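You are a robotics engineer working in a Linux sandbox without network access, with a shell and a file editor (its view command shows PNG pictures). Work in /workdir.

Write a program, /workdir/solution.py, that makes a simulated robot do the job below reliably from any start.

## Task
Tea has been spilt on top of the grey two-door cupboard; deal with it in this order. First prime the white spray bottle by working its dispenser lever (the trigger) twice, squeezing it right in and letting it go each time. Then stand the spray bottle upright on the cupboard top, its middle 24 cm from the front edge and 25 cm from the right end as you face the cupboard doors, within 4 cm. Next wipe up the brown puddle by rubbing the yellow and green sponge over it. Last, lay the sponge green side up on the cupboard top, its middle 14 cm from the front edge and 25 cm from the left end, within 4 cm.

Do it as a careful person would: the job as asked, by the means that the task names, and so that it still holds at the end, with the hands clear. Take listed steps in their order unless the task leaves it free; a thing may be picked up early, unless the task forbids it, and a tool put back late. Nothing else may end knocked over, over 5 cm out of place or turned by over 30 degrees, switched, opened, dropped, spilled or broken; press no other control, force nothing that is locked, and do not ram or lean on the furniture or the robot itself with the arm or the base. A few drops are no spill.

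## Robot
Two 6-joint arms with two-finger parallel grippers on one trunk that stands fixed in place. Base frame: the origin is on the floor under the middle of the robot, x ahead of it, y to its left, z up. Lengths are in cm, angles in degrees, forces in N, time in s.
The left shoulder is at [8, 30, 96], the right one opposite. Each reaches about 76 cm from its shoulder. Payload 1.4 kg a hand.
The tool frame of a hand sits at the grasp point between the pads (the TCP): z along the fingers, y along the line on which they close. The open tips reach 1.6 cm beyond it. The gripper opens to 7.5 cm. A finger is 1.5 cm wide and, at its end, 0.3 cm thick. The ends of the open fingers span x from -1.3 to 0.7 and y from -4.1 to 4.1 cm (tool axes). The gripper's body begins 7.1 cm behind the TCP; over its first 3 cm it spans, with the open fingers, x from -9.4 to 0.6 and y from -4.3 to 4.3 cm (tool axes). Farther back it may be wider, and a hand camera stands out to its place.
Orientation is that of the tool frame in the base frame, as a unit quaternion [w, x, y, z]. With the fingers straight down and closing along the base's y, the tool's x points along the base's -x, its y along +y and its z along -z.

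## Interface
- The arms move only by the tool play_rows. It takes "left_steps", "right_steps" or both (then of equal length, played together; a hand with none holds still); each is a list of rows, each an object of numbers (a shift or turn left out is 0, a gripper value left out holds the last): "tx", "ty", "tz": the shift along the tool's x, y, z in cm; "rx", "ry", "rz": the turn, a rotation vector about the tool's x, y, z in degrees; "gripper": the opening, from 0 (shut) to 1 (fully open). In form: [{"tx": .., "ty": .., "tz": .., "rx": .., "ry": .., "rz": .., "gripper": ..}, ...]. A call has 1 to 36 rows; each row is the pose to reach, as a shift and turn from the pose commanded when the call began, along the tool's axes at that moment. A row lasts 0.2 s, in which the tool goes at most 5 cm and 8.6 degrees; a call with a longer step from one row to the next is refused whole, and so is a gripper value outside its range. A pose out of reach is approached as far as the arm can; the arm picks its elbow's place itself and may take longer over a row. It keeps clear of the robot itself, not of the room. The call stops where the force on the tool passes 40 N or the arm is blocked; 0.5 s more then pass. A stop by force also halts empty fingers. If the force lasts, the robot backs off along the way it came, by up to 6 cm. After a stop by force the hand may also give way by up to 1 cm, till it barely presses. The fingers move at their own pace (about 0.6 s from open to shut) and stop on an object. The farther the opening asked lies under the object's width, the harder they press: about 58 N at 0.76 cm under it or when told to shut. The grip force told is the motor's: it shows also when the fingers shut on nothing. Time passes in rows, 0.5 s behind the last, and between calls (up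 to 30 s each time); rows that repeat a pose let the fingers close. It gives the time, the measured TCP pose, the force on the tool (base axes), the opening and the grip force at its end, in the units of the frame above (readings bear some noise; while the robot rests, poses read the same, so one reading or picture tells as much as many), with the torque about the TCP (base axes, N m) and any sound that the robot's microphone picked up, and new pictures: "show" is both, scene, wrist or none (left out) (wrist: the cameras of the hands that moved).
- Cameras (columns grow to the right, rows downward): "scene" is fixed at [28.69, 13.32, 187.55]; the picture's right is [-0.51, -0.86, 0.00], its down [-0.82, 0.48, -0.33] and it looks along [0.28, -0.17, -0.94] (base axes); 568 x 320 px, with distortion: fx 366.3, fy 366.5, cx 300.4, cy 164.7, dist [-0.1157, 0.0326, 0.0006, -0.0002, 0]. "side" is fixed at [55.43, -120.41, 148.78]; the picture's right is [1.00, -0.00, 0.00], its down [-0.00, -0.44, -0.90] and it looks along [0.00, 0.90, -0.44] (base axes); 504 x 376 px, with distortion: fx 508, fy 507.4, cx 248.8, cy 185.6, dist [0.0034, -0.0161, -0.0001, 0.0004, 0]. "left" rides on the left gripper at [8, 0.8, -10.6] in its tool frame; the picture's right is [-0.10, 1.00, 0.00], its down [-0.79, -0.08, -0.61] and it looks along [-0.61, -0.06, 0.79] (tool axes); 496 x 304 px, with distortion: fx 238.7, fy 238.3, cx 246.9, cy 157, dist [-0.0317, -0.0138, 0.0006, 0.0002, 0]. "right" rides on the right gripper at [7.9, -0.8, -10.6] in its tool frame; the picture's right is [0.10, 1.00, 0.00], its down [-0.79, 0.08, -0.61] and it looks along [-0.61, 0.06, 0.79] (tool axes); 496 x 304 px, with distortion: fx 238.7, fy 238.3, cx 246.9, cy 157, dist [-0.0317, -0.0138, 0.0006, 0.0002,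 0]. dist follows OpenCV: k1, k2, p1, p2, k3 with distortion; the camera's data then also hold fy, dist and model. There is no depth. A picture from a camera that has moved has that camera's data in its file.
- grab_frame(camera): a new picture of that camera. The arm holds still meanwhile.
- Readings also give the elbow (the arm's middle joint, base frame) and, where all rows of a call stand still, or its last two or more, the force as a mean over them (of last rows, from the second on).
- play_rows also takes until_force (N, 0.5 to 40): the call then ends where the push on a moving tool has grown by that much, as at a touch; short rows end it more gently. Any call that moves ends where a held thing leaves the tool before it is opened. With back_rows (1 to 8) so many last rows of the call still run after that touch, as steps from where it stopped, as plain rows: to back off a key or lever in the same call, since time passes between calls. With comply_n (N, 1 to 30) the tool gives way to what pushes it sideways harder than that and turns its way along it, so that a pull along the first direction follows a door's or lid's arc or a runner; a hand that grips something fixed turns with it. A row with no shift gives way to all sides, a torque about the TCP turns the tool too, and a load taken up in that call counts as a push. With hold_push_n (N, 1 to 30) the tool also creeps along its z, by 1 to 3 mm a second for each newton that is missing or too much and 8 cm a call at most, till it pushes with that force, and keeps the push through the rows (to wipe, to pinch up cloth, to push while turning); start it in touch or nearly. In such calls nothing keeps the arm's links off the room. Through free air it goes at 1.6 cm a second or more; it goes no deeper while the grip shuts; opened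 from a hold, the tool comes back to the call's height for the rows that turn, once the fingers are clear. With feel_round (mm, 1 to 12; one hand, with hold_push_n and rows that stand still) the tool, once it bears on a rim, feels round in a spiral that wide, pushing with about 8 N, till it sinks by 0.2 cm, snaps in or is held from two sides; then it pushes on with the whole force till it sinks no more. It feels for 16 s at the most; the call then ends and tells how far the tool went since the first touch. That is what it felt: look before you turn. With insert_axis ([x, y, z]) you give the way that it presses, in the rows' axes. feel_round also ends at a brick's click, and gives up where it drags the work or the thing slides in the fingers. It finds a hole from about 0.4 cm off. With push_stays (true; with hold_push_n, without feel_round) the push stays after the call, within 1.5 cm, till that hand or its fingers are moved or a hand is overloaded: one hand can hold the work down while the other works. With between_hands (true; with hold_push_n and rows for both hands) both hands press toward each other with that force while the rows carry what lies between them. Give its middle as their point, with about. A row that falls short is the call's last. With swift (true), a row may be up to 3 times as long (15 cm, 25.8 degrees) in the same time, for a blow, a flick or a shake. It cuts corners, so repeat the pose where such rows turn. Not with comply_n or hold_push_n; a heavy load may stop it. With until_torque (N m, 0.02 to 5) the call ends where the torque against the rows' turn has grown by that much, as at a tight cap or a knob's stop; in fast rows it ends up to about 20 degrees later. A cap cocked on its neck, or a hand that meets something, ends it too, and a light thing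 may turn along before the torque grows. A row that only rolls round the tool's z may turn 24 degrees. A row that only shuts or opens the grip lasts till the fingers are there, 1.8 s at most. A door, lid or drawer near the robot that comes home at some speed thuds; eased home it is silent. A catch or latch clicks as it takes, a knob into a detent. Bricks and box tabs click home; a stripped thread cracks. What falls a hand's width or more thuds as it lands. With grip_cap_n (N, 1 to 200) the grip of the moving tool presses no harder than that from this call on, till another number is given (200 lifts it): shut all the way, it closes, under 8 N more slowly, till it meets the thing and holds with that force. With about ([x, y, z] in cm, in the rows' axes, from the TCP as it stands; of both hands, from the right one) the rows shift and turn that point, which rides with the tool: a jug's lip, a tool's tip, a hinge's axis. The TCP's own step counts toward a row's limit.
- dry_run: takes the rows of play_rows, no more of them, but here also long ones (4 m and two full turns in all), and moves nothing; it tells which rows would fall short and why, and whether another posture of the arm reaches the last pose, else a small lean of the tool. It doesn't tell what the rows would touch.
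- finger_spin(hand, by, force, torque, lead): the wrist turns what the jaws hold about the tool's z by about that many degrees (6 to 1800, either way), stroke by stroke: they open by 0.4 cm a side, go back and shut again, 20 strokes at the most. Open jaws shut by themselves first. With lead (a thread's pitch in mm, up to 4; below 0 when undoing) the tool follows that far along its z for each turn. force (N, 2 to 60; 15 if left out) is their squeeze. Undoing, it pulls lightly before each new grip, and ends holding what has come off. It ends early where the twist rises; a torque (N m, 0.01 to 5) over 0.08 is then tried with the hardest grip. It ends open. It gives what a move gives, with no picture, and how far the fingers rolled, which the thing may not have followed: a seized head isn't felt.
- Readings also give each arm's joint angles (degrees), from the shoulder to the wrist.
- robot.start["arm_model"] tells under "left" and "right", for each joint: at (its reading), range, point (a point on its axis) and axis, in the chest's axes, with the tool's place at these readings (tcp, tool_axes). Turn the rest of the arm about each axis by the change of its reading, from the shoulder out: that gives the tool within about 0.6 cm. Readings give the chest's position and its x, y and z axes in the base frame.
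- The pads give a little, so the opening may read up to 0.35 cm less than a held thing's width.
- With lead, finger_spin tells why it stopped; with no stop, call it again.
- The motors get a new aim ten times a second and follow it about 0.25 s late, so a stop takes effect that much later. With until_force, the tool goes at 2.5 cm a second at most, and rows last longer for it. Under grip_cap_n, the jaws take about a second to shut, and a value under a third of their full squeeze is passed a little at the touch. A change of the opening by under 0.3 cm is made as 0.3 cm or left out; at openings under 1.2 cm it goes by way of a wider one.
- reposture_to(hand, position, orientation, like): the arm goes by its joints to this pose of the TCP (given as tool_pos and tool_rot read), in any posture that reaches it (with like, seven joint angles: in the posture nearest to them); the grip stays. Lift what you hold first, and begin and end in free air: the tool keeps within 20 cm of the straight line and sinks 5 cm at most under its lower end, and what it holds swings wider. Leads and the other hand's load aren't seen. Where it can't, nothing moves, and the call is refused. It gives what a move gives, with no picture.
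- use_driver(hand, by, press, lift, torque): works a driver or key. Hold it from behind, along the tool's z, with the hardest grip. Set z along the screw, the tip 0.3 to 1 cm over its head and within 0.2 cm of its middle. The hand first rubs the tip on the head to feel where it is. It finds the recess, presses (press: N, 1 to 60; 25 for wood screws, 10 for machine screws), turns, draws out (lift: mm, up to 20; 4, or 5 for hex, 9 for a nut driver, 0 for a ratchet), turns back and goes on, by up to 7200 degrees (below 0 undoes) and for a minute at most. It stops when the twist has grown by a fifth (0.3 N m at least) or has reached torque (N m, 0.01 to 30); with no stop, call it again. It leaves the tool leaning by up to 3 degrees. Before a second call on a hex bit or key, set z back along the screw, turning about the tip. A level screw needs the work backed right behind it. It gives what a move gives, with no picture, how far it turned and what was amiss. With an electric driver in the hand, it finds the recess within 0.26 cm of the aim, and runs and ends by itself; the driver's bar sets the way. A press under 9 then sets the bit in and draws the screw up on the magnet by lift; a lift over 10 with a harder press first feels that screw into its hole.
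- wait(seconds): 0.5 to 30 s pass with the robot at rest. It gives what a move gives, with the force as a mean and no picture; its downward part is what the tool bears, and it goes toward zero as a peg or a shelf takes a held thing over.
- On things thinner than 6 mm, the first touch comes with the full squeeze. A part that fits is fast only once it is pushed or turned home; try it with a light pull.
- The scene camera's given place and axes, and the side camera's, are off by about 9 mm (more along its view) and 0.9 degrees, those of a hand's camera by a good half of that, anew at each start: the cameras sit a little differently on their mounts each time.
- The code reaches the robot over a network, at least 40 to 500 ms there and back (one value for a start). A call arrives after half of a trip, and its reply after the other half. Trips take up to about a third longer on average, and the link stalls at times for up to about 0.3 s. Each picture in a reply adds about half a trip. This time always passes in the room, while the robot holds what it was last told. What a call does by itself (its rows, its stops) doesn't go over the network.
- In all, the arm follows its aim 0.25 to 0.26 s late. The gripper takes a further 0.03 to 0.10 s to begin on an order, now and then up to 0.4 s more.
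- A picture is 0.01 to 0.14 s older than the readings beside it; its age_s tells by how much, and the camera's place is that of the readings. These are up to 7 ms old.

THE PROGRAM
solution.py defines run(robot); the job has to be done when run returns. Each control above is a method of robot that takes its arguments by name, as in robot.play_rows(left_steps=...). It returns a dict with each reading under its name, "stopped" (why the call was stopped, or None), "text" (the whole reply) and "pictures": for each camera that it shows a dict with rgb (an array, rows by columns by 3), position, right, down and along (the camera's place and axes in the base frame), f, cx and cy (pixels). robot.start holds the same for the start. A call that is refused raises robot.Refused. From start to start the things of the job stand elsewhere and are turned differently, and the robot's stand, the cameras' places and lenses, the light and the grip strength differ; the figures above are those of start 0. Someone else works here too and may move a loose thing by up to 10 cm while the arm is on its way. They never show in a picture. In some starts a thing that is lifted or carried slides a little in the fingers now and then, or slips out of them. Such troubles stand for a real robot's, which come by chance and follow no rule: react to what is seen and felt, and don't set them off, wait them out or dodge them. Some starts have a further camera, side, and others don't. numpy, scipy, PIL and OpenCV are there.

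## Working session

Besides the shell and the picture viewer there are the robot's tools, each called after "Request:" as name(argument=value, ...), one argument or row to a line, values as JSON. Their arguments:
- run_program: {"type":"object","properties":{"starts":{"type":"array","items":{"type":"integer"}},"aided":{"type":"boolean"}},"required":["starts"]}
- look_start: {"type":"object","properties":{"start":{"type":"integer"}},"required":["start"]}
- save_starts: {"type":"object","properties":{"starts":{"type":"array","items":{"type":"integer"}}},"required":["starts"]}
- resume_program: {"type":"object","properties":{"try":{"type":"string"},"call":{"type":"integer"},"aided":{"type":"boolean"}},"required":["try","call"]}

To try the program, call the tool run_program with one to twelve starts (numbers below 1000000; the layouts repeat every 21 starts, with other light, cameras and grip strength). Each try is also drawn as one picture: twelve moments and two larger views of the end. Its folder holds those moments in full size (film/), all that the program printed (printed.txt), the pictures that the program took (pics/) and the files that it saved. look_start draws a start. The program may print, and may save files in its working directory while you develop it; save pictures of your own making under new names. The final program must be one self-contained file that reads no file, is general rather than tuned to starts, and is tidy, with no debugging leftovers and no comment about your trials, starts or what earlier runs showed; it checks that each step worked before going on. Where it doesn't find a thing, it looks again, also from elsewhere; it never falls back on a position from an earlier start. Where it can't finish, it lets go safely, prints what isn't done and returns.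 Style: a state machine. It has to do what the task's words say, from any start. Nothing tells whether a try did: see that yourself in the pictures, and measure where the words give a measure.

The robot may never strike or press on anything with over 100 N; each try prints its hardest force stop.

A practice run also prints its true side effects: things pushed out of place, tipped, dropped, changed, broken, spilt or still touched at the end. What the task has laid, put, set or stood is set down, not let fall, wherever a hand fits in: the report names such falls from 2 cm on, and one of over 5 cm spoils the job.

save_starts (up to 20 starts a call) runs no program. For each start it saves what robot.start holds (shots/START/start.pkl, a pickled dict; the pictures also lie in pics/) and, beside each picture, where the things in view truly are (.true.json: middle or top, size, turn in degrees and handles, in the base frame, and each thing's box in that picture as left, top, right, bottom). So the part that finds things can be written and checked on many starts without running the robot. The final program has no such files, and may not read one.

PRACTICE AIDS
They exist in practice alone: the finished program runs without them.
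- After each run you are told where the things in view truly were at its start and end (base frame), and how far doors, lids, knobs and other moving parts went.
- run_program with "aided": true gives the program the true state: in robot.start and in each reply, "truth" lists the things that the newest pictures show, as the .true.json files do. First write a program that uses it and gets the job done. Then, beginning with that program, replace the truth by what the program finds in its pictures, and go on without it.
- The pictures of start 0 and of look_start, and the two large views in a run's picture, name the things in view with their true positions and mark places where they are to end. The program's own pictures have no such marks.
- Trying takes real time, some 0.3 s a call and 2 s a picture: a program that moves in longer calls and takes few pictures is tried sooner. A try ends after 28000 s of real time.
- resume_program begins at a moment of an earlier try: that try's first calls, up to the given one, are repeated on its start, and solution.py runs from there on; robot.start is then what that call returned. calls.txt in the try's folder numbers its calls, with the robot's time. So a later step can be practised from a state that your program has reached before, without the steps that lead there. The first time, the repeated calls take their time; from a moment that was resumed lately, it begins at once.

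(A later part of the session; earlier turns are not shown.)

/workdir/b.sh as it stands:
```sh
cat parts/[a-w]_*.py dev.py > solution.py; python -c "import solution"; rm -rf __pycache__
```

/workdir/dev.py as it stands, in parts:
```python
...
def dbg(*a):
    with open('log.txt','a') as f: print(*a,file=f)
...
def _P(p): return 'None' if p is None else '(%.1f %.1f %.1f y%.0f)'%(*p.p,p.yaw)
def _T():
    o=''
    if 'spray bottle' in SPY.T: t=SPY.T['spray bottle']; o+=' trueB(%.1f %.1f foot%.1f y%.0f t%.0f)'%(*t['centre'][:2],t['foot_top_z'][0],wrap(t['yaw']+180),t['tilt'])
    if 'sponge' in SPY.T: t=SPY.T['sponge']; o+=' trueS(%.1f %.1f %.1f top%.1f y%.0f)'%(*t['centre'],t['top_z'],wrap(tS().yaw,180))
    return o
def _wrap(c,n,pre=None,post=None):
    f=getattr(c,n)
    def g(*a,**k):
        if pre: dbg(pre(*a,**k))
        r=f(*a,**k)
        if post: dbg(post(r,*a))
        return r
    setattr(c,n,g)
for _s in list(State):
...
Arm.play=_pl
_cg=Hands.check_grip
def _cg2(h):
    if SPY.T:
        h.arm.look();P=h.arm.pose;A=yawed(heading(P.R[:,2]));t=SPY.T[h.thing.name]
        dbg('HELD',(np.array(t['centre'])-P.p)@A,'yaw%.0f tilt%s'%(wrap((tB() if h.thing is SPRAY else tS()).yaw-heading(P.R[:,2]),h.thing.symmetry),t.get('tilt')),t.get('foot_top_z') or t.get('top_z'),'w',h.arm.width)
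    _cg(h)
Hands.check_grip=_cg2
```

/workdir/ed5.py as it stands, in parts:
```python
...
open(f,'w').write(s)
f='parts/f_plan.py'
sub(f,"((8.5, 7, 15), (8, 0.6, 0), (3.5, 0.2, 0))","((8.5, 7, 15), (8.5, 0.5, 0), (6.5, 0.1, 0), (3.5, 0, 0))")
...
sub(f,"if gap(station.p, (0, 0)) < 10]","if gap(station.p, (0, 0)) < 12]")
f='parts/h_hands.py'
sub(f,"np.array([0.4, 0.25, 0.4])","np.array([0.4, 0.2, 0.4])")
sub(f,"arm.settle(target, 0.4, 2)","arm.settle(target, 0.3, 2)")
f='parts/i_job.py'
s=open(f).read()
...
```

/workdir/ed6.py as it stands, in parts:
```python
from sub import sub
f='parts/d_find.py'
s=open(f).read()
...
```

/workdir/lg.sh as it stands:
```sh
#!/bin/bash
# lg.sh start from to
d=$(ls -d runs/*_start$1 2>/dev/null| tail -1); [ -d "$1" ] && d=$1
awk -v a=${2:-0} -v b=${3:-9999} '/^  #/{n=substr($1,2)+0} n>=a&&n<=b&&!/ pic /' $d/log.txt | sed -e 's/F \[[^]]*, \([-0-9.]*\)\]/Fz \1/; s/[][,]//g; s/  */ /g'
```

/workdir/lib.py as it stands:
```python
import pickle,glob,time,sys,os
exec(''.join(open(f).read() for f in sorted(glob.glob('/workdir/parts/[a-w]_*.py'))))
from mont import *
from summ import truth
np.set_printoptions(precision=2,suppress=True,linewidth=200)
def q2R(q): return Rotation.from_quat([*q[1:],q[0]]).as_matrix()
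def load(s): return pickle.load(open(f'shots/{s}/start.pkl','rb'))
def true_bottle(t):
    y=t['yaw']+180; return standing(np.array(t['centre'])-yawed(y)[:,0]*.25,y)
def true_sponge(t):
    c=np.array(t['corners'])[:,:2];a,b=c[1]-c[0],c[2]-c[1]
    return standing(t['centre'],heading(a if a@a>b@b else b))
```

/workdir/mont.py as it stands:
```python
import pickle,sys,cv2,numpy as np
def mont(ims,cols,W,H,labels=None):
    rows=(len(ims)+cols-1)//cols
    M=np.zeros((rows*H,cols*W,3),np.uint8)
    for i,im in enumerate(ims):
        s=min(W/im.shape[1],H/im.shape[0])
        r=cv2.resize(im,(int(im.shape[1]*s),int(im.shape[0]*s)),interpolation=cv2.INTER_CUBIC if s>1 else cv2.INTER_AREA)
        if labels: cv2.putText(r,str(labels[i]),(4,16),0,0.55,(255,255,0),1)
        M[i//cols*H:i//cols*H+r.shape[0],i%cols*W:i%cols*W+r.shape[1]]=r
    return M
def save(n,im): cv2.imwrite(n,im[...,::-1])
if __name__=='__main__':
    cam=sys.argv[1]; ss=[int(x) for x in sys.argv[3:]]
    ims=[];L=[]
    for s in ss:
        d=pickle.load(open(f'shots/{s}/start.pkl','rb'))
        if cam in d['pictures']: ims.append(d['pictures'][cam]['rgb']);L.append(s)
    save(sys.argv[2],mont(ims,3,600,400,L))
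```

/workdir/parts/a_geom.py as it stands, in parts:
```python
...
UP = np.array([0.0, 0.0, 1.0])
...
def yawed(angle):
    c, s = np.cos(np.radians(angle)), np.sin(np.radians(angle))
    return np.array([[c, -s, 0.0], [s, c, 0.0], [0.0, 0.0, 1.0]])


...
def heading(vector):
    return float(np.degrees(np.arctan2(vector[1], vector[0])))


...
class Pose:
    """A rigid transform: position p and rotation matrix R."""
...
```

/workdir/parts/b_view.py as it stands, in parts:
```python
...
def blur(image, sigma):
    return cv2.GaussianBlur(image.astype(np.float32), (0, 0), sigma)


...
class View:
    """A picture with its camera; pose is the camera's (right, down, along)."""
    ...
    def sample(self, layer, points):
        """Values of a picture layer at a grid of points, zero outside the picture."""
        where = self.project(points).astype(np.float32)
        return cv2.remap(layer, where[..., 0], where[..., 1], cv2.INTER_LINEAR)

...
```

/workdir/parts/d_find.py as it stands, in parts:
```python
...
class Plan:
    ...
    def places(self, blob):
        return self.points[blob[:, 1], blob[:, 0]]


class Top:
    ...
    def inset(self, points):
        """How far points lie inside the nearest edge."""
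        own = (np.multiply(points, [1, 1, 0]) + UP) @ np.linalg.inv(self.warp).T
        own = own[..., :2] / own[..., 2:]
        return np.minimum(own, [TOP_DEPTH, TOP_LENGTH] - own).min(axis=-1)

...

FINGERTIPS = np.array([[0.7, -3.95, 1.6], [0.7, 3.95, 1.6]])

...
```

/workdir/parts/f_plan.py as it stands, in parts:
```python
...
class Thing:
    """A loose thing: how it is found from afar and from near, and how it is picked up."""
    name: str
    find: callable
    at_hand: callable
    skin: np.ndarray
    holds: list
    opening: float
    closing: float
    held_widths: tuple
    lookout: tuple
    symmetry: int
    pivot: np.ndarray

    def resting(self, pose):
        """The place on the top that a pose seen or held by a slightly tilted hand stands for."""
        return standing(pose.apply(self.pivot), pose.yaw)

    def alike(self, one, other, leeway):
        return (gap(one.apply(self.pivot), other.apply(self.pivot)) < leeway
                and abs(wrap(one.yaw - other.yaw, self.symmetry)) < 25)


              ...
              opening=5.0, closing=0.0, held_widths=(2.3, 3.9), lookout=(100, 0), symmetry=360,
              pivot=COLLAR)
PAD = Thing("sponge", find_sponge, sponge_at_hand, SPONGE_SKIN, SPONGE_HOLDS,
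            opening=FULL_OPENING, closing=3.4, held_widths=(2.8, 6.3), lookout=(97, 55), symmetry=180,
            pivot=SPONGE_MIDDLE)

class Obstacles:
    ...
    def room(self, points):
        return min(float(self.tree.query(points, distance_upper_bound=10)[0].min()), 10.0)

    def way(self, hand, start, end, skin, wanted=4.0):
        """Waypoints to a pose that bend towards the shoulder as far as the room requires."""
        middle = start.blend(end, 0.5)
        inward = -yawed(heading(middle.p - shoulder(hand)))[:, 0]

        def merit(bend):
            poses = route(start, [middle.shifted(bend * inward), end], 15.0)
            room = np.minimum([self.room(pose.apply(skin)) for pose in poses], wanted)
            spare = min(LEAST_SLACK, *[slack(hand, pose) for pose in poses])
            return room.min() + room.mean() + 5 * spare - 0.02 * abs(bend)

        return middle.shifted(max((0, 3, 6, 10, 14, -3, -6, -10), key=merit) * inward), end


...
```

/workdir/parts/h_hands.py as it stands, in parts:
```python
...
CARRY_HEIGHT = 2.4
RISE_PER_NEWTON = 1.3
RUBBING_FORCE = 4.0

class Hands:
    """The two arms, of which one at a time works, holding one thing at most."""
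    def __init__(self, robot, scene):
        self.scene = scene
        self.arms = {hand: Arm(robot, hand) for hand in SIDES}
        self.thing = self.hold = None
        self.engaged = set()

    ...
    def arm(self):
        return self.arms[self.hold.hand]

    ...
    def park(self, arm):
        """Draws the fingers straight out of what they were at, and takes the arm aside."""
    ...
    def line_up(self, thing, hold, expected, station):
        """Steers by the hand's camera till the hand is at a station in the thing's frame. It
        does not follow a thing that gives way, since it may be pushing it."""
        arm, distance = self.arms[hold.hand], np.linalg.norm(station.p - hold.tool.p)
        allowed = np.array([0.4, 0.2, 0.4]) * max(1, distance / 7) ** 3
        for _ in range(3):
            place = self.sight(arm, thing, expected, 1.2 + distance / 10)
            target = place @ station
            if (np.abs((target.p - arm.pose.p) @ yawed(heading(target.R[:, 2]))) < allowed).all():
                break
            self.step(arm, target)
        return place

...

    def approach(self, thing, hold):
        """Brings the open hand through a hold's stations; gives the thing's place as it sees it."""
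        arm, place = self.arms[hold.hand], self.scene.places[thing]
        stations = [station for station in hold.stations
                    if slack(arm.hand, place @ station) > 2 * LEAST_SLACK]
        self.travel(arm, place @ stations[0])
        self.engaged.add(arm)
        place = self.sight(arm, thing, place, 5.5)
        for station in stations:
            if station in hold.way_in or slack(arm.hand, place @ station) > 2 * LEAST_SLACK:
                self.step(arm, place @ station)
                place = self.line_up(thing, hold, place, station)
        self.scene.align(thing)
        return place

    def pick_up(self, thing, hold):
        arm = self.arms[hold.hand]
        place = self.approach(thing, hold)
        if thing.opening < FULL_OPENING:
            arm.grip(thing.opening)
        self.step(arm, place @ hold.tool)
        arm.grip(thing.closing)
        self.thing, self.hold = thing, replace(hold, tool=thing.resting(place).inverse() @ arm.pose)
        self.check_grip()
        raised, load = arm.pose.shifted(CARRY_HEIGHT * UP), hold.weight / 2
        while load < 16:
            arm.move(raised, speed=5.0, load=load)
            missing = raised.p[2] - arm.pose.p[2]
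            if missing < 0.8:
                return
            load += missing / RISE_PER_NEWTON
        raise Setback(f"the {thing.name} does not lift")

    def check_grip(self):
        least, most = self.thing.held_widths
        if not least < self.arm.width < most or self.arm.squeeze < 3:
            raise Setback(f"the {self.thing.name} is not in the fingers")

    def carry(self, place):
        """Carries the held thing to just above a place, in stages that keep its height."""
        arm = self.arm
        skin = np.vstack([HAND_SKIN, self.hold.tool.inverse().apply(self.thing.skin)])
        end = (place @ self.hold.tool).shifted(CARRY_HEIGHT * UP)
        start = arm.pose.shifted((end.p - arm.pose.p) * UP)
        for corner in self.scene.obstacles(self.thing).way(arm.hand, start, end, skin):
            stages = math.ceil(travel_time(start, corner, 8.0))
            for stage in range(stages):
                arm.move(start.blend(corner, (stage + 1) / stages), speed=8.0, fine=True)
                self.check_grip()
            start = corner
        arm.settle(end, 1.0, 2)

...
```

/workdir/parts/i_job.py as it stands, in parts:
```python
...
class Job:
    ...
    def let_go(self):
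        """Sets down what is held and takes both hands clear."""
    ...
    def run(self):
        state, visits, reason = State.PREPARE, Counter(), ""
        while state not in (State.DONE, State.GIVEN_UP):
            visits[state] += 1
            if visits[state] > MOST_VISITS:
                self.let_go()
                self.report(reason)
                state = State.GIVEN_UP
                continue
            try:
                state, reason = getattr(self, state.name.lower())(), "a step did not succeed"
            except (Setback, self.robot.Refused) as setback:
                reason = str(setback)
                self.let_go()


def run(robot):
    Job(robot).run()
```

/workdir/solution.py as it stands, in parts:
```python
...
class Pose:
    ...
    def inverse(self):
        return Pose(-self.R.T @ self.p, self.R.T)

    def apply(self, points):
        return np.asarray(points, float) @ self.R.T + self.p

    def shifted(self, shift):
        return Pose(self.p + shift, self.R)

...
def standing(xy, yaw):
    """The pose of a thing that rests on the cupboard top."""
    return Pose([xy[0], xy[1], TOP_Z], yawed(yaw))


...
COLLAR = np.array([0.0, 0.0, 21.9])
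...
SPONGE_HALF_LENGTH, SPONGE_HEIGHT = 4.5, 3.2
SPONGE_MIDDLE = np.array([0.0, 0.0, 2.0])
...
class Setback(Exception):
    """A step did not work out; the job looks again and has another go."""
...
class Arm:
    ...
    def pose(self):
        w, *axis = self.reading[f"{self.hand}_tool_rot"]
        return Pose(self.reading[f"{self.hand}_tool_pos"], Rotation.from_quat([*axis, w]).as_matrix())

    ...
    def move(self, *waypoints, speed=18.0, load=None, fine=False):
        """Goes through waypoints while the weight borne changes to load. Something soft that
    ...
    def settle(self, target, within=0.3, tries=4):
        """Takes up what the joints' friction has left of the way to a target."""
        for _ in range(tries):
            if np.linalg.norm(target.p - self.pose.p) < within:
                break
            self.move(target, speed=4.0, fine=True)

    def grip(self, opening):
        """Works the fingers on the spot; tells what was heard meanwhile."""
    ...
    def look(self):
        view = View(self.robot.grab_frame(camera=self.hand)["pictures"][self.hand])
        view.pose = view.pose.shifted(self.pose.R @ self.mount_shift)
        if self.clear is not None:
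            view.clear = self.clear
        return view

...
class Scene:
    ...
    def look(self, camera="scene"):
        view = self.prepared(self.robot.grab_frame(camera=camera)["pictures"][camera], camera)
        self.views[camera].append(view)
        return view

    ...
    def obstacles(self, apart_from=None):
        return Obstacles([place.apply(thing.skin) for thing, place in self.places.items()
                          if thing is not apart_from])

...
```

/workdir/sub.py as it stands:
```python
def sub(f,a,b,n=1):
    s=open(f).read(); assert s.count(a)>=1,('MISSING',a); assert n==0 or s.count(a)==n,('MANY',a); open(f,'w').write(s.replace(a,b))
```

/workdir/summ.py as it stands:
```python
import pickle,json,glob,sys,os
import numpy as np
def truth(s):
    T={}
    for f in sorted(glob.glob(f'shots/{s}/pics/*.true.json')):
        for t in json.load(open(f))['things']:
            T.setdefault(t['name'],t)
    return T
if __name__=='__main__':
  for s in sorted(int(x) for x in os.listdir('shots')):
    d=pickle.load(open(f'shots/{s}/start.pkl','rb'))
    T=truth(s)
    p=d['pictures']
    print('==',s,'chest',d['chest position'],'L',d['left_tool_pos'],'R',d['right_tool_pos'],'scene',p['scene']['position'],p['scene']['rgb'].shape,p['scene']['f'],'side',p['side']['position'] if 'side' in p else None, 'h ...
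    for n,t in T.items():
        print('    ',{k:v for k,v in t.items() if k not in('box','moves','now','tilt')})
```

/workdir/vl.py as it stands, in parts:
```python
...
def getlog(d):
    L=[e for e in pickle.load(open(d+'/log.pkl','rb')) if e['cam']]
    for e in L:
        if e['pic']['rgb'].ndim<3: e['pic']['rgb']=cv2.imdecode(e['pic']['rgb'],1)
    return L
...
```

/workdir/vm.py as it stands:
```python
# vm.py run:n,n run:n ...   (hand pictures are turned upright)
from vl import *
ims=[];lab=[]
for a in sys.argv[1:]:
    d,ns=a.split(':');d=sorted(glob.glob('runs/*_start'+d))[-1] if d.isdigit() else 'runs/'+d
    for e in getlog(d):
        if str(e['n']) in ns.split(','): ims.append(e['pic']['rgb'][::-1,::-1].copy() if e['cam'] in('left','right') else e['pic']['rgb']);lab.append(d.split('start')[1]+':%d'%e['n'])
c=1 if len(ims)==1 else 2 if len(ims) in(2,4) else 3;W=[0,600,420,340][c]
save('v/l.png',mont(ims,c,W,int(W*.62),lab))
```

```bash
cd /workdir && cat tn.py vl.py | head -70; for s in 1 10 11; do grep -B1 HELD runs/017_start$s/log.txt | grep pic | awk '{printf "%s ", $1}'; echo; done
```

```text
# replay near fits on logged pictures with perturbed truth as expectation
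from lib import *
from vl import getlog
from multiprocessing import Pool
cv2.setNumThreads(1)
PV=[COLLAR,SPONGE_MIDDLE]
def job(d):
    rng=np.random.default_rng(0);cal={};out=[]
    for e in getlog(d):
        h=e['cam']
        if h not in SIDES:continue
        v=View(e['pic']);tool=Pose(e['read'][h+'_tool_pos'],q2R(e['read'][h+'_tool_rot']))
        if h not in cal: cal[h]=find_fingers(v,tool);continue
        if e['read'][h+'_width']<7.2: continue
        v.pose=v.pose.shifted(tool.R@cal[h][0]);v.clear=cal[h][1];A=yawed(heading(tool.R[:,2]));T={t['name']:t for t in e['truth']}
        if tool.R[2,2]>-.3 and 'spray bottle' in T: X=true_bottle(T['spray bottle']);f=bottle_at_hand;k=0
        elif tool.p[2]<92 and 'sponge' in T: X=true_sponge(T['sponge']);f=sponge_at_hand;k=1
        else: continue
        g=gap(X.p,tool.p);sc=2 if g>11 else .7;t0=time.time()
        m=f(v,Pose(X.p+rng.normal(size=3)*[sc,sc,0],X.R@yawed(rng.normal()*3)))
        out.append((d,e['n'],k,g,tool.p[2],wrap(X.yaw-heading(tool.R[:,2])),time.time()-t0,m and np.r_[(m.apply(PV[k])-X.apply(PV[k]))@A,(rotvec(m.R@X.R.T)@A)[[0,2]]]))
    return out
R=sum(Pool(8).map(job,sys.argv[1:]),[])
for k in (0,1):
    E=np.array([r[-1] for r in R if r[2]==k and r[-1] is not None]);print(k,len(E),E.mean(0),E.std(0),np.mean([r[-2] for r in R if r[2]==k]))
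for r in R:
    if r[-1] is None or abs(r[-1][:3]).max()>2.6 or abs(r[-1][4])>10: print(r[0][5:],*r[1:3],np.array(r[3:6]).round(),r[-1])
import sys,pickle,cv2,glob
from mont import *
def getlog(d):
    L=[e for e in pickle.load(open(d+'/log.pkl','rb')) if e['cam']]
    for e in L:
        if e['pic']['rgb'].ndim<3: e['pic']['rgb']=cv2.imdecode(e['pic']['rgb'],1)
    return L
if __name__=='__main__':
    L=getlog(sorted(glob.glob('runs/*_start'+sys.argv[1]))[-1] if sys.argv[1].isdigit() else sys.argv[1]); ns=[int(x) for x in sys.argv[2:]]
    L=[e for e in L if not ns or e['n'] in ns]
    c=1 if len(L)==1 else 2 if len(L) in(2,4) else 3
    W=[0,700,500,400][c]
    save('v/l.png',mont([e['pic']['rgb'] for e in L],c,W,int(W*.62),[e['n'] for e in L]))
#62 #68 #70 #72 #74 #76 #78 #107 #110 #112 #114 #116 #118 #121 #123 #125 #127 #129 #131 #134 #136 #138 #143 #145 #147 #149 #177 #181 #183 
#54 #60 #62 #64 #66 #68 #70 #97 #100 #102 #104 #106 #109 #111 #113 #115 #117 #119 #122 #124 #126 #128 #130 #135 #137 #139 #141 #168 #172 #174 #176 #178 
#53 #59 #61 #63 #65 #98 #101 #103 #105 #107 #110 #112 #114 #116 #118 #120 #123 #125 #127 #129 #131 #136 #138 #140 #142 #172 #176 #178 #180 #182 
```

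```bash
cd /workdir && python vm.py 1:62,72,112 10:54,66 11:61
```

```text
(no output)
```

View /workdir/v/l.png

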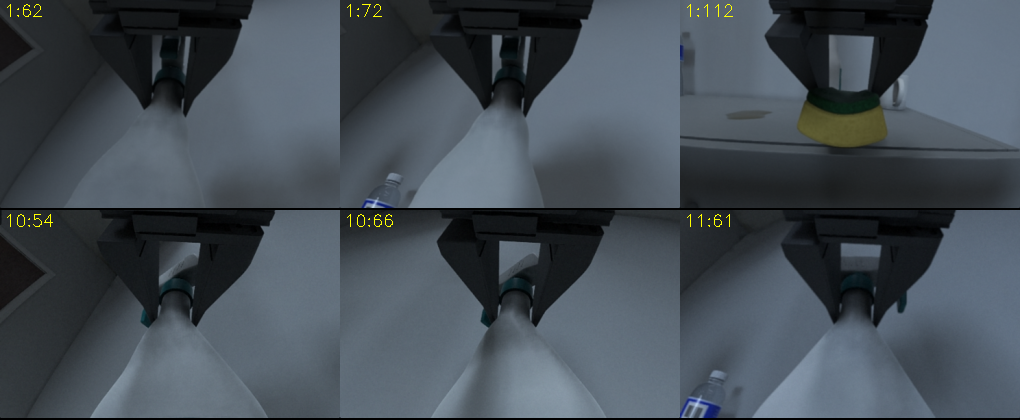

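```bash
cd /workdir && cat lib.py | head -30; cat > th.py <<'E'
# rim height of held things on logged pictures
from lib import *
from vl import getlog
import re
for d in sys.argv[1:]:
    L={e['n']:e for e in getlog(d)};out={0:[],1:[]}
    for l in open(d+'/log.txt'):
        if l.startswith('  #'): n=int(l.split()[0][1:])
        if l.startswith('approach'):
            for k in out: out[k].append('|')
        if l.startswith('HELD'):
            e=L[n];h=e['cam'];v=View(e['pic']);tool=Pose(e['read'][h+'_tool_pos'],q2R(e['read'][h+'_tool_rot']))
            A=yawed(heading(tool.R[:,2]));k=int(tool.R[2,2]<-.4)
            zs=np.arange(-5,2.5,.05)
            base=tool.p+A@([0.4-1.48,0,1.94] if k==0 else [-4.5,0,0])
            pts=base+zs[:,None,None]*UP+np.linspace(-.6,.6,7)[None,:,None]*A[:,1]
            s=v.sample((teal,green)[k](blur(v.image,.8)),pts).mean(1)>.5
            out[k].append('%.1f'%zs[s.argmax()] if s.any() else 'X')
    for k in out: print(d[5:],k,re.sub(r'(\| )+','| ',' '.join(out[k])))
E
python th.py runs/017*
```

```text
import pickle,glob,time,sys,os
exec(''.join(open(f).read() for f in sorted(glob.glob('/workdir/parts/[a-w]_*.py'))))
from mont import *
from summ import truth
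np.set_printoptions(precision=2,suppress=True,linewidth=200)
def q2R(q): return Rotation.from_quat([*q[1:],q[0]]).as_matrix()
def load(s): return pickle.load(open(f'shots/{s}/start.pkl','rb'))
def true_bottle(t):
    y=t['yaw']+180; return standing(np.array(t['centre'])-yawed(y)[:,0]*.25,y)
def true_sponge(t):
    c=np.array(t['corners'])[:,:2];a,b=c[1]-c[0],c[2]-c[1]
    return standing(t['centre'],heading(a if a@a>b@b else b))
017_start1 0 | X X X X X X X | |
017_start1 1 | 0.0 -0.3 -0.3 -0.3 -0.3 -0.4 0.2 0.3 0.3 0.3 0.3 0.3 -0.2 -0.4 -0.4 -0.4 -0.4 -0.3 -0.3 | 0.2 -0.2 -0.2
017_start10 0 | -0.4 -0.4 -0.4 -0.4 -0.2 -0.3 -0.3 | |
017_start10 1 | 0.2 -0.1 -0.1 -0.1 -0.1 0.5 0.6 0.5 0.5 0.6 0.5 -0.1 -0.1 -0.1 -0.1 -0.2 -0.1 -0.1 -0.1 -0.1 | -0.6 -1.0 -1.1 -1.0 -1.1
017_start11 0 | -0.4 -0.3 -0.3 -0.3 -0.2 | |
017_start11 1 | 0.6 0.1 0.1 0.0 0.0 0.7 0.8 0.6 0.7 0.7 0.6 -0.1 -0.0 -0.0 -0.0 0.1 0.0 0.1 0.0 0.0 | 0.4 -0.1 -0.2 -0.1 -0.1
017_start14 0 | X 0.0 0.0 | -0.5 -0.4 -0.4 -0.5 -0.4 -0.6 -0.6 | |
017_start14 1 | 0.3 -0.0 -0.0 0.6 0.5 0.5 0.6 0.5 0.6 0.1 0.0 0.0 0.0 -0.0 0.0 -0.0 0.0 0.0 | -0.4 -0.8 -0.9 -0.8 -0.8
017_start17 0 | X X X | 0.7 0.5 0.6 0.6 0.5 0.3 X | |
017_start17 1 | -0.1 -0.3 -0.3 -0.5 -0.4 -0.3 0.4 0.3 0.3 0.4 0.3 0.3 -0.3 -0.4 -0.4 -0.4 -0.4 -0.4 -0.4 -0.3 -0.3 | -0.3 -0.6 -0.7
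017_start18 0 | -0.3 -0.2 -0.3 -0.3 -0.2 -0.3 -0.3 | |
017_start18 1 | 0.6 0.0 -0.0 -0.0 -0.1 0.7 0.8 0.7 0.8 0.8 0.7 -0.1 -0.1 -0.1 -0.0 -0.0 -0.1 -0.0 -0.1 0.0 | -0.6 -0.9 -1.0
017_start21 0 | -0.1 -0.1 -0.2 0.0 -0.1 0.0 -0.0 | |
017_start21 1 | 0.3 -0.0 -0.1 -0.1 -0.1 -0.1 0.5 0.6 0.5 0.6 0.6 0.6 -0.1 -0.1 -0.1 -0.1 -0.1 -0.1 -0.1 -0.1 -0.1 | 0.2 -0.3 -0.3
017_start22 0 | X X -0.5 X X -0.9 -0.8 | |
017_start22 1 | -0.1 -0.3 -0.4 -0.4 -0.4 -0.4 0.1 0.2 0.3 0.1 0.1 0.2 -0.3 -0.5 -0.4 -0.5 -0.4 -0.4 -0.4 | -0.3 -0.7 -0.8
017_start23 0 | -0.5 -0.5 -0.5 -0.5 -0.4 -0.5 -0.4 | |
017_start23 1 | 0.3 -0.2 -0.2 0.4 0.4 0.4 0.5 0.5 0.4 -0.2 -0.2 -0.2 -0.2 -0.2 -0.2 -0.2 -0.2 -0.2 | 0.2 -0.3 -0.2
017_start24 0 | 0.7 0.6 0.2 0.2 0.2 0.2 0.2 | |
017_start24 1 | 0.5 0.2 0.1 0.1 0.8 0.8 0.6 0.8 0.8 0.6 0.1 0.1 0.1 0.1 0.1 0.1 0.1 0.1 0.1 | 0.2 -0.1 -0.1
017_start25 0 | X X X X X | |
017_start25 1 | 0.3 0.2 0.2 0.2 0.6 0.7 0.8 0.7 0.6 0.8 0.2 0.2 0.1 0.2 0.1 0.1 0.2 0.2 0.1 | -0.6 -0.8 -0.9
017_start3 0 | -0.2 -0.1 -0.3 -0.2 -0.2 -0.3 -0.2 |
017_start3 1 | 0.0 -0.4 -0.3 0.4 0.4 0.3 0.3 0.4 0.3 -0.4 -0.4 -0.4 -0.4 -0.4 -0.4 -0.3
```

```bash
cd /workdir && cat > th2.py <<'E'
from lib import *
from vl import getlog
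ims=[];lab=[]
for s in (1,17,22,25,24,14):
    d='runs/017_start%d'%s;L={e['n']:e for e in getlog(d)}
    ns=[]
    for l in open(d+'/log.txt'):
        if l.startswith('  #'): n=int(l.split()[0][1:])
        if l.startswith('HELD'): ns.append(n)
    e=L[ns[1]];v=View(e['pic']);im=v.image[::-1,::-1][20:180,170:330]
    ims.append((np.clip(im,0,1.2)**.6*210).astype(np.uint8));lab.append(s)
    h=e['cam'];tool=Pose(e['read'][h+'_tool_pos'],q2R(e['read'][h+'_tool_rot']));A=yawed(heading(tool.R[:,2]))
    zs=np.arange(-3,3,.5);pts=tool.p+A@[-1.08,0,1.94]+zs[:,None,None]*UP+np.linspace(-.6,.6,7)[None,:,None]*A[:,1]
    c=v.sample(blur(v.image,1.5),pts).mean(1)
    print(s,'g',c[:,1],'\n  1-r/g',1-c[:,0]/c[:,1],'\n  b/g',c[:,2]/c[:,1])
save('v/l.png',mont(ims,6,160,160,lab))
E
python th2.py
```

```text
1 g [0.4  0.31 0.28 0.23 0.19 0.1  0.08 0.14 0.16 0.16 0.15 0.13] 
  1-r/g [-0.03 -0.02 -0.02 -0.    0.02  0.1   0.39  0.38  0.38  0.35  0.3   0.2 ] 
  b/g [0.96 0.96 0.95 0.97 0.98 1.   1.03 1.05 1.05 1.05 1.03 1.  ]
17 g [0.69 0.48 0.33 0.26 0.2  0.15 0.08 0.05 0.09 0.1  0.1  0.1 ] 
  1-r/g [0.01 0.   0.   0.03 0.03 0.05 0.09 0.3  0.37 0.38 0.34 0.26] 
  b/g [1.   1.   1.   0.98 1.   1.01 1.02 1.06 1.1  1.09 1.08 1.07]
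22 g [0.41 0.33 0.31 0.24 0.16 0.09 0.15 0.17 0.18 0.16 0.14 0.2 ] 
  1-r/g [-0.01 -0.   -0.   -0.    0.04  0.3   0.36  0.34  0.32  0.28  0.2   0.1 ] 
  b/g [0.99 0.99 0.99 0.99 1.   1.03 1.05 1.04 1.04 1.04 1.01 1.  ]
25 g [0.6  0.42 0.33 0.25 0.19 0.14 0.08 0.07 0.11 0.13 0.14 0.12] 
  1-r/g [-0.01 -0.03 -0.02 -0.01  0.02  0.04  0.12  0.35  0.39  0.41  0.36  0.21] 
  b/g [0.98 0.97 0.96 0.96 0.96 0.94 0.96 1.   1.04 1.02 1.01 1.  ]
24 g [1.04 0.82 0.57 0.42 0.34 0.28 0.18 0.08 0.17 0.22 0.24 0.24] 
  1-r/g [-0.   -0.01 -0.01 -0.    0.01  0.01  0.03  0.35  0.65  0.62  0.54  0.44] 
  b/g [1.   0.99 0.99 0.99 0.99 0.99 1.   1.03 1.07 1.05 1.06 1.03]
14 g [0.4  0.24 0.19 0.13 0.09 0.07 0.1  0.11 0.11 0.12 0.08 0.1 ] 
  1-r/g [-0.02 -0.05 -0.07 -0.07 -0.1   0.1   0.42  0.36  0.33  0.33  0.13  0.14] 
  b/g [0.99 0.86 0.84 0.81 0.79 0.83 0.96 1.03 1.06 0.98 0.97 0.89]
```

View /workdir/v/l.png

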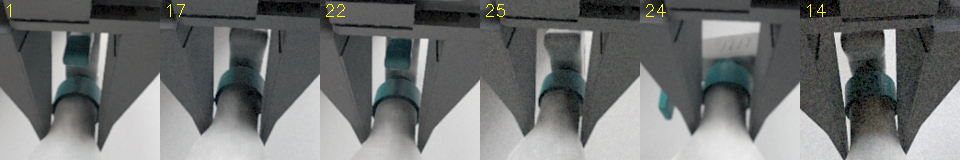

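```bash
cd /workdir && cat x3.py; cat > x4.py <<'E'

def _run(robot):
    for c in ('right','scene'):
        o=robot.grab_frame(camera=c)
    dbg(_T())
E
cat parts/[a-w]_*.py dev.py x4.py > solution.py; ls runs/017_start3 runs/017_start3/film; sed -n '134,139p' runs/017_start3/calls.txt | cut -c1-200
```

```text
def _run(robot):
    arm=Arm(robot,'right')
    def L(): arm.look();dbg('XX',_T())
    L();arm.grip(7.5);L()
    p=arm.pose;ahead=yawed(heading(p.R[:,2]))[:,0]
    for b in (2,4,7,11):
        arm.move(p.shifted(b*(0.6*UP-ahead)),speed=8);L()
runs/017_start3:
calls.txt
film
film.png
log.pkl
log.txt
pics
printed.txt
solution.py

runs/017_start3/film:
00_0s.png
01_11s.png
02_44s.png
03_81s.png
04_106s.png
05_135s.png
06_196s.png
07_247s.png
08_313s.png
09_366s.png
10_415s.png
11_445s.png
134 199.5 s play_rows
135 200.8 s play_rows
136 203.8 s play_rows
137 207.3 s play_rows
138 207.5 s grab_frame
139 207.9 s grab_frame
```

Request:
resume_program(
  try="017_start3",
  call=136,
  aided=true,
)

```text
start 3: the program ran to its end; ended at 205 s after 2 calls; force stops 0; side effects: sponge is still touched; picture: runs/019_start3/film.png
truly, at the start (base frame, cm): spray bottle middle [59.2, 13.6, 93.5], turned -74.0 degrees; supply cupboard top top [69.8, -5.0, 80.0], turned -90.0 degrees; sponge middle [56.6, -22.0, 81.6]; mug middle [78.0, -38.0, 84.7], turned 180.0 degrees; filled water bottle middle [82.8, 30.0, 91.0], turned -180.0 degrees
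truly, at the end (base frame, cm): spray bottle trigger middle [74.8, -16.0, 102.5], turned to -0.0 degrees (shut 0.0, open 20.0); spray bottle middle [74.6, -19.6, 93.5], turned -93.0 degrees; supply cupboard top top [69.8, -5.0, 80.0], turned -90.0 degrees; sponge middle [49.8, 0.5, 83.9]; bottle cap middle [82.8, 30.0, 101.6], turned 180.0 degrees
truly, parts that move: spray bottle trigger turns from 0 (shut) to 20 (open) degrees: -0 at the start, -0 to -0 on the way, -0 at the end; left supply cupboard door turns from 0 (shut) to 108 (open) degrees: 0 at the start, 0 to 0 on the way, 0 at the end
```

```bash
cd /workdir && cat runs/019_start3/log.txt; python vm.py 019_start3:1,2
```

```text
  #1 pic right
  #2 pic scene
 trueB(74.6 -19.6 foot80.0 y87 t0) trueS(49.8 0.5 83.9 top87.7 y-3)
```

View /workdir/v/l.png

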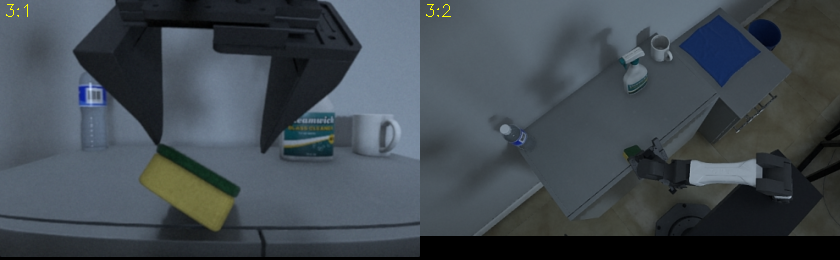

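```bash
cd /workdir && cat sub.py
python - <<'E'
from sub import sub
sub('parts/d_find.py','''FINGERTIPS = np.array''','''def rim_height(view, colour, pose, front):
    """How high a thing's coloured band begins, along the upright through a point of the thing
    that faces the camera; None where the band does not show."""
    rises = np.arange(-5.0, 2.5, 0.05)
    across = np.linspace(-0.6, 0.6, 7)[:, None] * yawed(heading(front))[:, 1]
    share = view.sample(colour(blur(view.image, 1.5)),
                        pose.apply(front + across + rises[:, None, None] * UP)).mean(axis=1)
    return rises[np.argmax(share > share.max() / 2)] if share.max() > 0.1 else None


FINGERTIPS = np.array''')
sub('parts/f_plan.py','''    pivot: np.ndarray

''','''    pivot: np.ndarray
    band: callable
    rim: tuple

''')
sub('parts/f_plan.py','pivot=COLLAR)','pivot=COLLAR, band=teal, rim=(-1.48, 0.0, 20.64))')
sub('parts/f_plan.py','pivot=SPONGE_MIDDLE)','pivot=SPONGE_MIDDLE, band=green, rim=(-SPONGE_HALF_LENGTH, 0.0, 2.4))')
sub('parts/f_plan.py','''    def way(self, hand, start, end, skin, wanted=4.0):
        """Waypoints to a pose that bend towards the shoulder as far as the room requires."""''','''    def way(self, hand, start, end, skin, wanted, over=None):
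        """Waypoints to a pose that bend as far as the room requires, staying over a given top."""''')
sub('parts/f_plan.py','''            return room.min() + room.mean() + 5 * spare - 0.02 * abs(bend)
''','''            inside = np.minimum(over.inset([pose.p for pose in poses]), 6).mean() if over else 0
            return room.min() + room.mean() + 5 * spare + 2 * inside - 0.02 * abs(bend)
''')
sub('parts/h_hands.py','''        for corner in self.scene.obstacles(self.thing).way(arm.hand, start, end, skin):''','''        for corner in self.scene.obstacles(self.thing).way(arm.hand, start, end, skin, 4.0, self.scene.top):''')
sub('parts/h_hands.py','''        self.thing = self.hold = None
        self.engaged''','''        self.thing = self.hold = self.rim = None
        self.engaged''')
sub('parts/h_hands.py','''        self.check_grip()
        raised,''','''        self.rim = self.rim_in_hand()
        self.check_grip()
        raised,''')
sub('parts/h_hands.py','''            if missing < 0.8:
                return
''','''            if missing < 0.8:
                self.check_seat()
                return
''')
sub('parts/h_hands.py','''    def carry(self, place):''','''    def rim_in_hand(self):
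        tool = self.hold.tool
        return rim_height(self.arm.look(), self.thing.band, self.arm.pose @ tool.inverse(),
                          yawed(heading(tool.R[:, 2])) @ self.thing.rim)

    def check_seat(self):
        """Makes sure that the lifted thing still sits in the fingers as it was taken."""
        self.check_grip()
        rim = self.rim_in_hand()
        if None not in (rim, self.rim) and abs(rim - self.rim) > MOST_SLIDE:
            self.hold = replace(self.hold, tool=self.hold.tool.shifted((self.rim - rim) * UP))
            raise Setback(f"the {self.thing.name} has slid in the fingers")

    def carry(self, place):''')
sub('parts/h_hands.py','''speed=8.0, fine=True)
                self.check_grip()''','''speed=8.0, fine=True)
                self.check_seat()''')
sub('parts/h_hands.py','''RISE_PER_NEWTON = 1.3
''','''MOST_SLIDE = 1.0
RISE_PER_NEWTON = 1.3
''')
sub('parts/h_hands.py','''        arm.grip(thing.opening)
        self.park(arm)
''','''        arm.grip(thing.opening)
        if thing is PAD and thing in self.scene.places:
            self.draw_off(arm, self.scene.places[PAD])
        self.park(arm)

    def draw_off(self, arm, place):
        """Lifts the open fingers off the sponge, which may cling to one that still touches it."""
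        for _ in range(4):
            place = PAD.at_hand(arm.look(), place) or place
            aside = yawed(heading(arm.pose.R[:, 2]))[:, 1]
            centred = arm.pose.shifted(aside * ((place.p - arm.pose.p) @ aside))
            arm.settle(centred, 0.15, 2)
            arm.move(centred.shifted(4 * UP), speed=4.0, fine=True)
            lying = PAD.at_hand(arm.look(), place)
            if lying and lying.p[2] < place.p[2] + 0.8:
                return
            arm.move(centred, speed=4.0, load=-1.5)
''')
E
cat >> dev.py <<'E'
_wrap(Hands,'rim_in_hand',None,lambda r,h:'rim %s'%(r and round(r,2)))
_sah=PAD.at_hand
def _sah2(v,e):
    r=_sah(v,e)
    if _DO: dbg('draw',_P(r),r and round(r.tilt),_T())
    return r
PAD.at_hand=_sah2;_DO=[]
_wrap(Hands,'draw_off',lambda *a:_DO.append(1) or 'draw_off',lambda *a:_DO.clear() or 'drawn')
E
python - <<'E'
from sub import sub
sub('dev.py','''_cg=Hands.check_grip
def _cg2(h):
    if SPY.T:
        h.arm.look();P=''','''_cg=Hands.rim_in_hand
def _cg2(h):
    r=_cg(h)
    if SPY.T:
        P=''')
sub('dev.py','''    _cg(h)
Hands.check_grip=_cg2''','''    return r
Hands.rim_in_hand=_cg2''')
E
cat > x4.py <<'E'

def _run(robot):
    h=Hands(robot,None);arm=h.arms['right']
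    h.draw_off(arm,standing((57.5,-.8),0))
    arm.look();dbg(_T())
E
cat parts/[a-w]_*.py dev.py x4.py > solution.py
```

```text
def sub(f,a,b,n=1):
    s=open(f).read(); assert s.count(a)>=1,('MISSING',a); assert n==0 or s.count(a)==n,('MANY',a); open(f,'w').write(s.replace(a,b))
```

Request:
resume_program(
  try="017_start3",
  call=135,
  aided=true,
)

```text
start 3: the program ran to its end; ended at 205 s after 4 calls; force stops 0; side effects: none; picture: runs/020_start3/film.png
truly, at the start (base frame, cm): spray bottle middle [59.2, 13.6, 93.5], turned -74.0 degrees; supply cupboard top top [69.8, -5.0, 80.0], turned -90.0 degrees; sponge middle [56.6, -22.0, 81.6]; mug middle [78.0, -38.0, 84.7], turned 180.0 degrees; filled water bottle middle [82.8, 30.0, 91.0], turned -180.0 degrees
truly, at the end (base frame, cm): spray bottle trigger middle [74.8, -16.0, 102.5], turned to -0.0 degrees (shut 0.0, open 20.0); spray bottle middle [74.6, -19.6, 93.5], turned -93.0 degrees; supply cupboard top top [69.8, -5.0, 80.0], turned -90.0 degrees; sponge middle [57.9, 0.2, 81.6]; filled water bottle middle [82.8, 30.0, 91.0], turned -180.0 degrees; bottle cap middle [82.8, 30.0, 101.6], turned 180.0 degrees; mug middle [78.0, -38.0, 84.7], turned 180.0 degrees
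truly, parts that move: spray bottle trigger turns from 0 (shut) to 20 (open) degrees: -0 at the start, -0 to -0 on the way, -0 at the end; left supply cupboard door turns from 0 (shut) to 108 (open) degrees: 0 at the start, 0 to 0 on the way, 0 at the end
```

```bash
cd /workdir && ./lg.sh 3
```

```text
draw_off
draw (58.7 -0.6 78.4 y-0) 1 trueB(74.6 -19.6 foot80.0 y87 t0) trueS(57.9 0.2 81.6 top83.2 y-6)
 #2 t203.7 R n8 57.86 -0.57 85.45 az4 p46 Fz -2.3 w 7.46 0.0 
 quality 0.87 (58.4 -0.3 78.0 y2)
draw (58.7 -0.3 78.0 y2) 3 trueB(74.6 -19.6 foot80.0 y87 t0) trueS(57.9 0.2 81.6 top83.2 y-6)
drawn
 trueB(74.6 -19.6 foot80.0 y87 t0) trueS(57.9 0.2 81.6 top83.2 y-6)
```

```bash
cd /workdir && python - <<'E'
from sub import sub
sub('parts/h_hands.py','1.2 + distance / 10','1.2 + distance / 6')
sub('parts/i_job.py','''                reason = str(setback)
                self.let_go()
''','''                reason = str(setback)
                self.let_go()
                if visits[state] % 3 == 0:
                    self.scene.sightings.clear()
''')
E
cat > res.py <<'E'
# end errors from the last truth lines of aided logs
import sys,re,glob,pickle,numpy as np
for d in sorted(sum([glob.glob('runs/%s_*'%a) for a in sys.argv[1:]],[])):
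    T={}
    for e in pickle.load(open(d+'/log.pkl','rb')):
        for t in e.get('truth') or []: T[t['name']]=t
    if not T: continue
    c=np.array(T['supply cupboard top']['centre'][:2]) if 'centre' in T['supply cupboard top'] else np.array(T['supply cupboard top']['top'][:2])
    print(d[5:],(np.array(T['spray bottle']['centre'][:2])-c-[4,-15]).round(1),(np.array(T['sponge']['centre'][:2])-c-[-6,15]).round(1),end='; ')
E
sh b.sh; python res.py 017
```

```text
017_start1 [1.2 0.1] [1.  0.2]; 017_start10 [ 0.7 -0.4] [ 0.8 -0.1]; 017_start11 [1.8 0.6] [ 0.4 -1.5]; 017_start14 [0.5 0.2] [ 0. -1.]; 017_start17 [ 0.4 -1.1] [ 1.4 -1. ]; 017_start18 [0.6 0.3] [ 0.2 -0.4]; 017_start21 [ 0.2 -1.6] [ 0.5 -1. ]; 017_start22 [ 1.  -0.4] [ 0.7 -0.1]; 017_start23 [0.8 0.5] [ 0.4 -1.1]; 017_start24 [-0.1  0.6] [ 0.5 -0.4]; 017_start25 [0.2 2.3] [ 0.8 -1.5]; 017_start3 [0.8 0.4] [-40.4  20. ]; 
```

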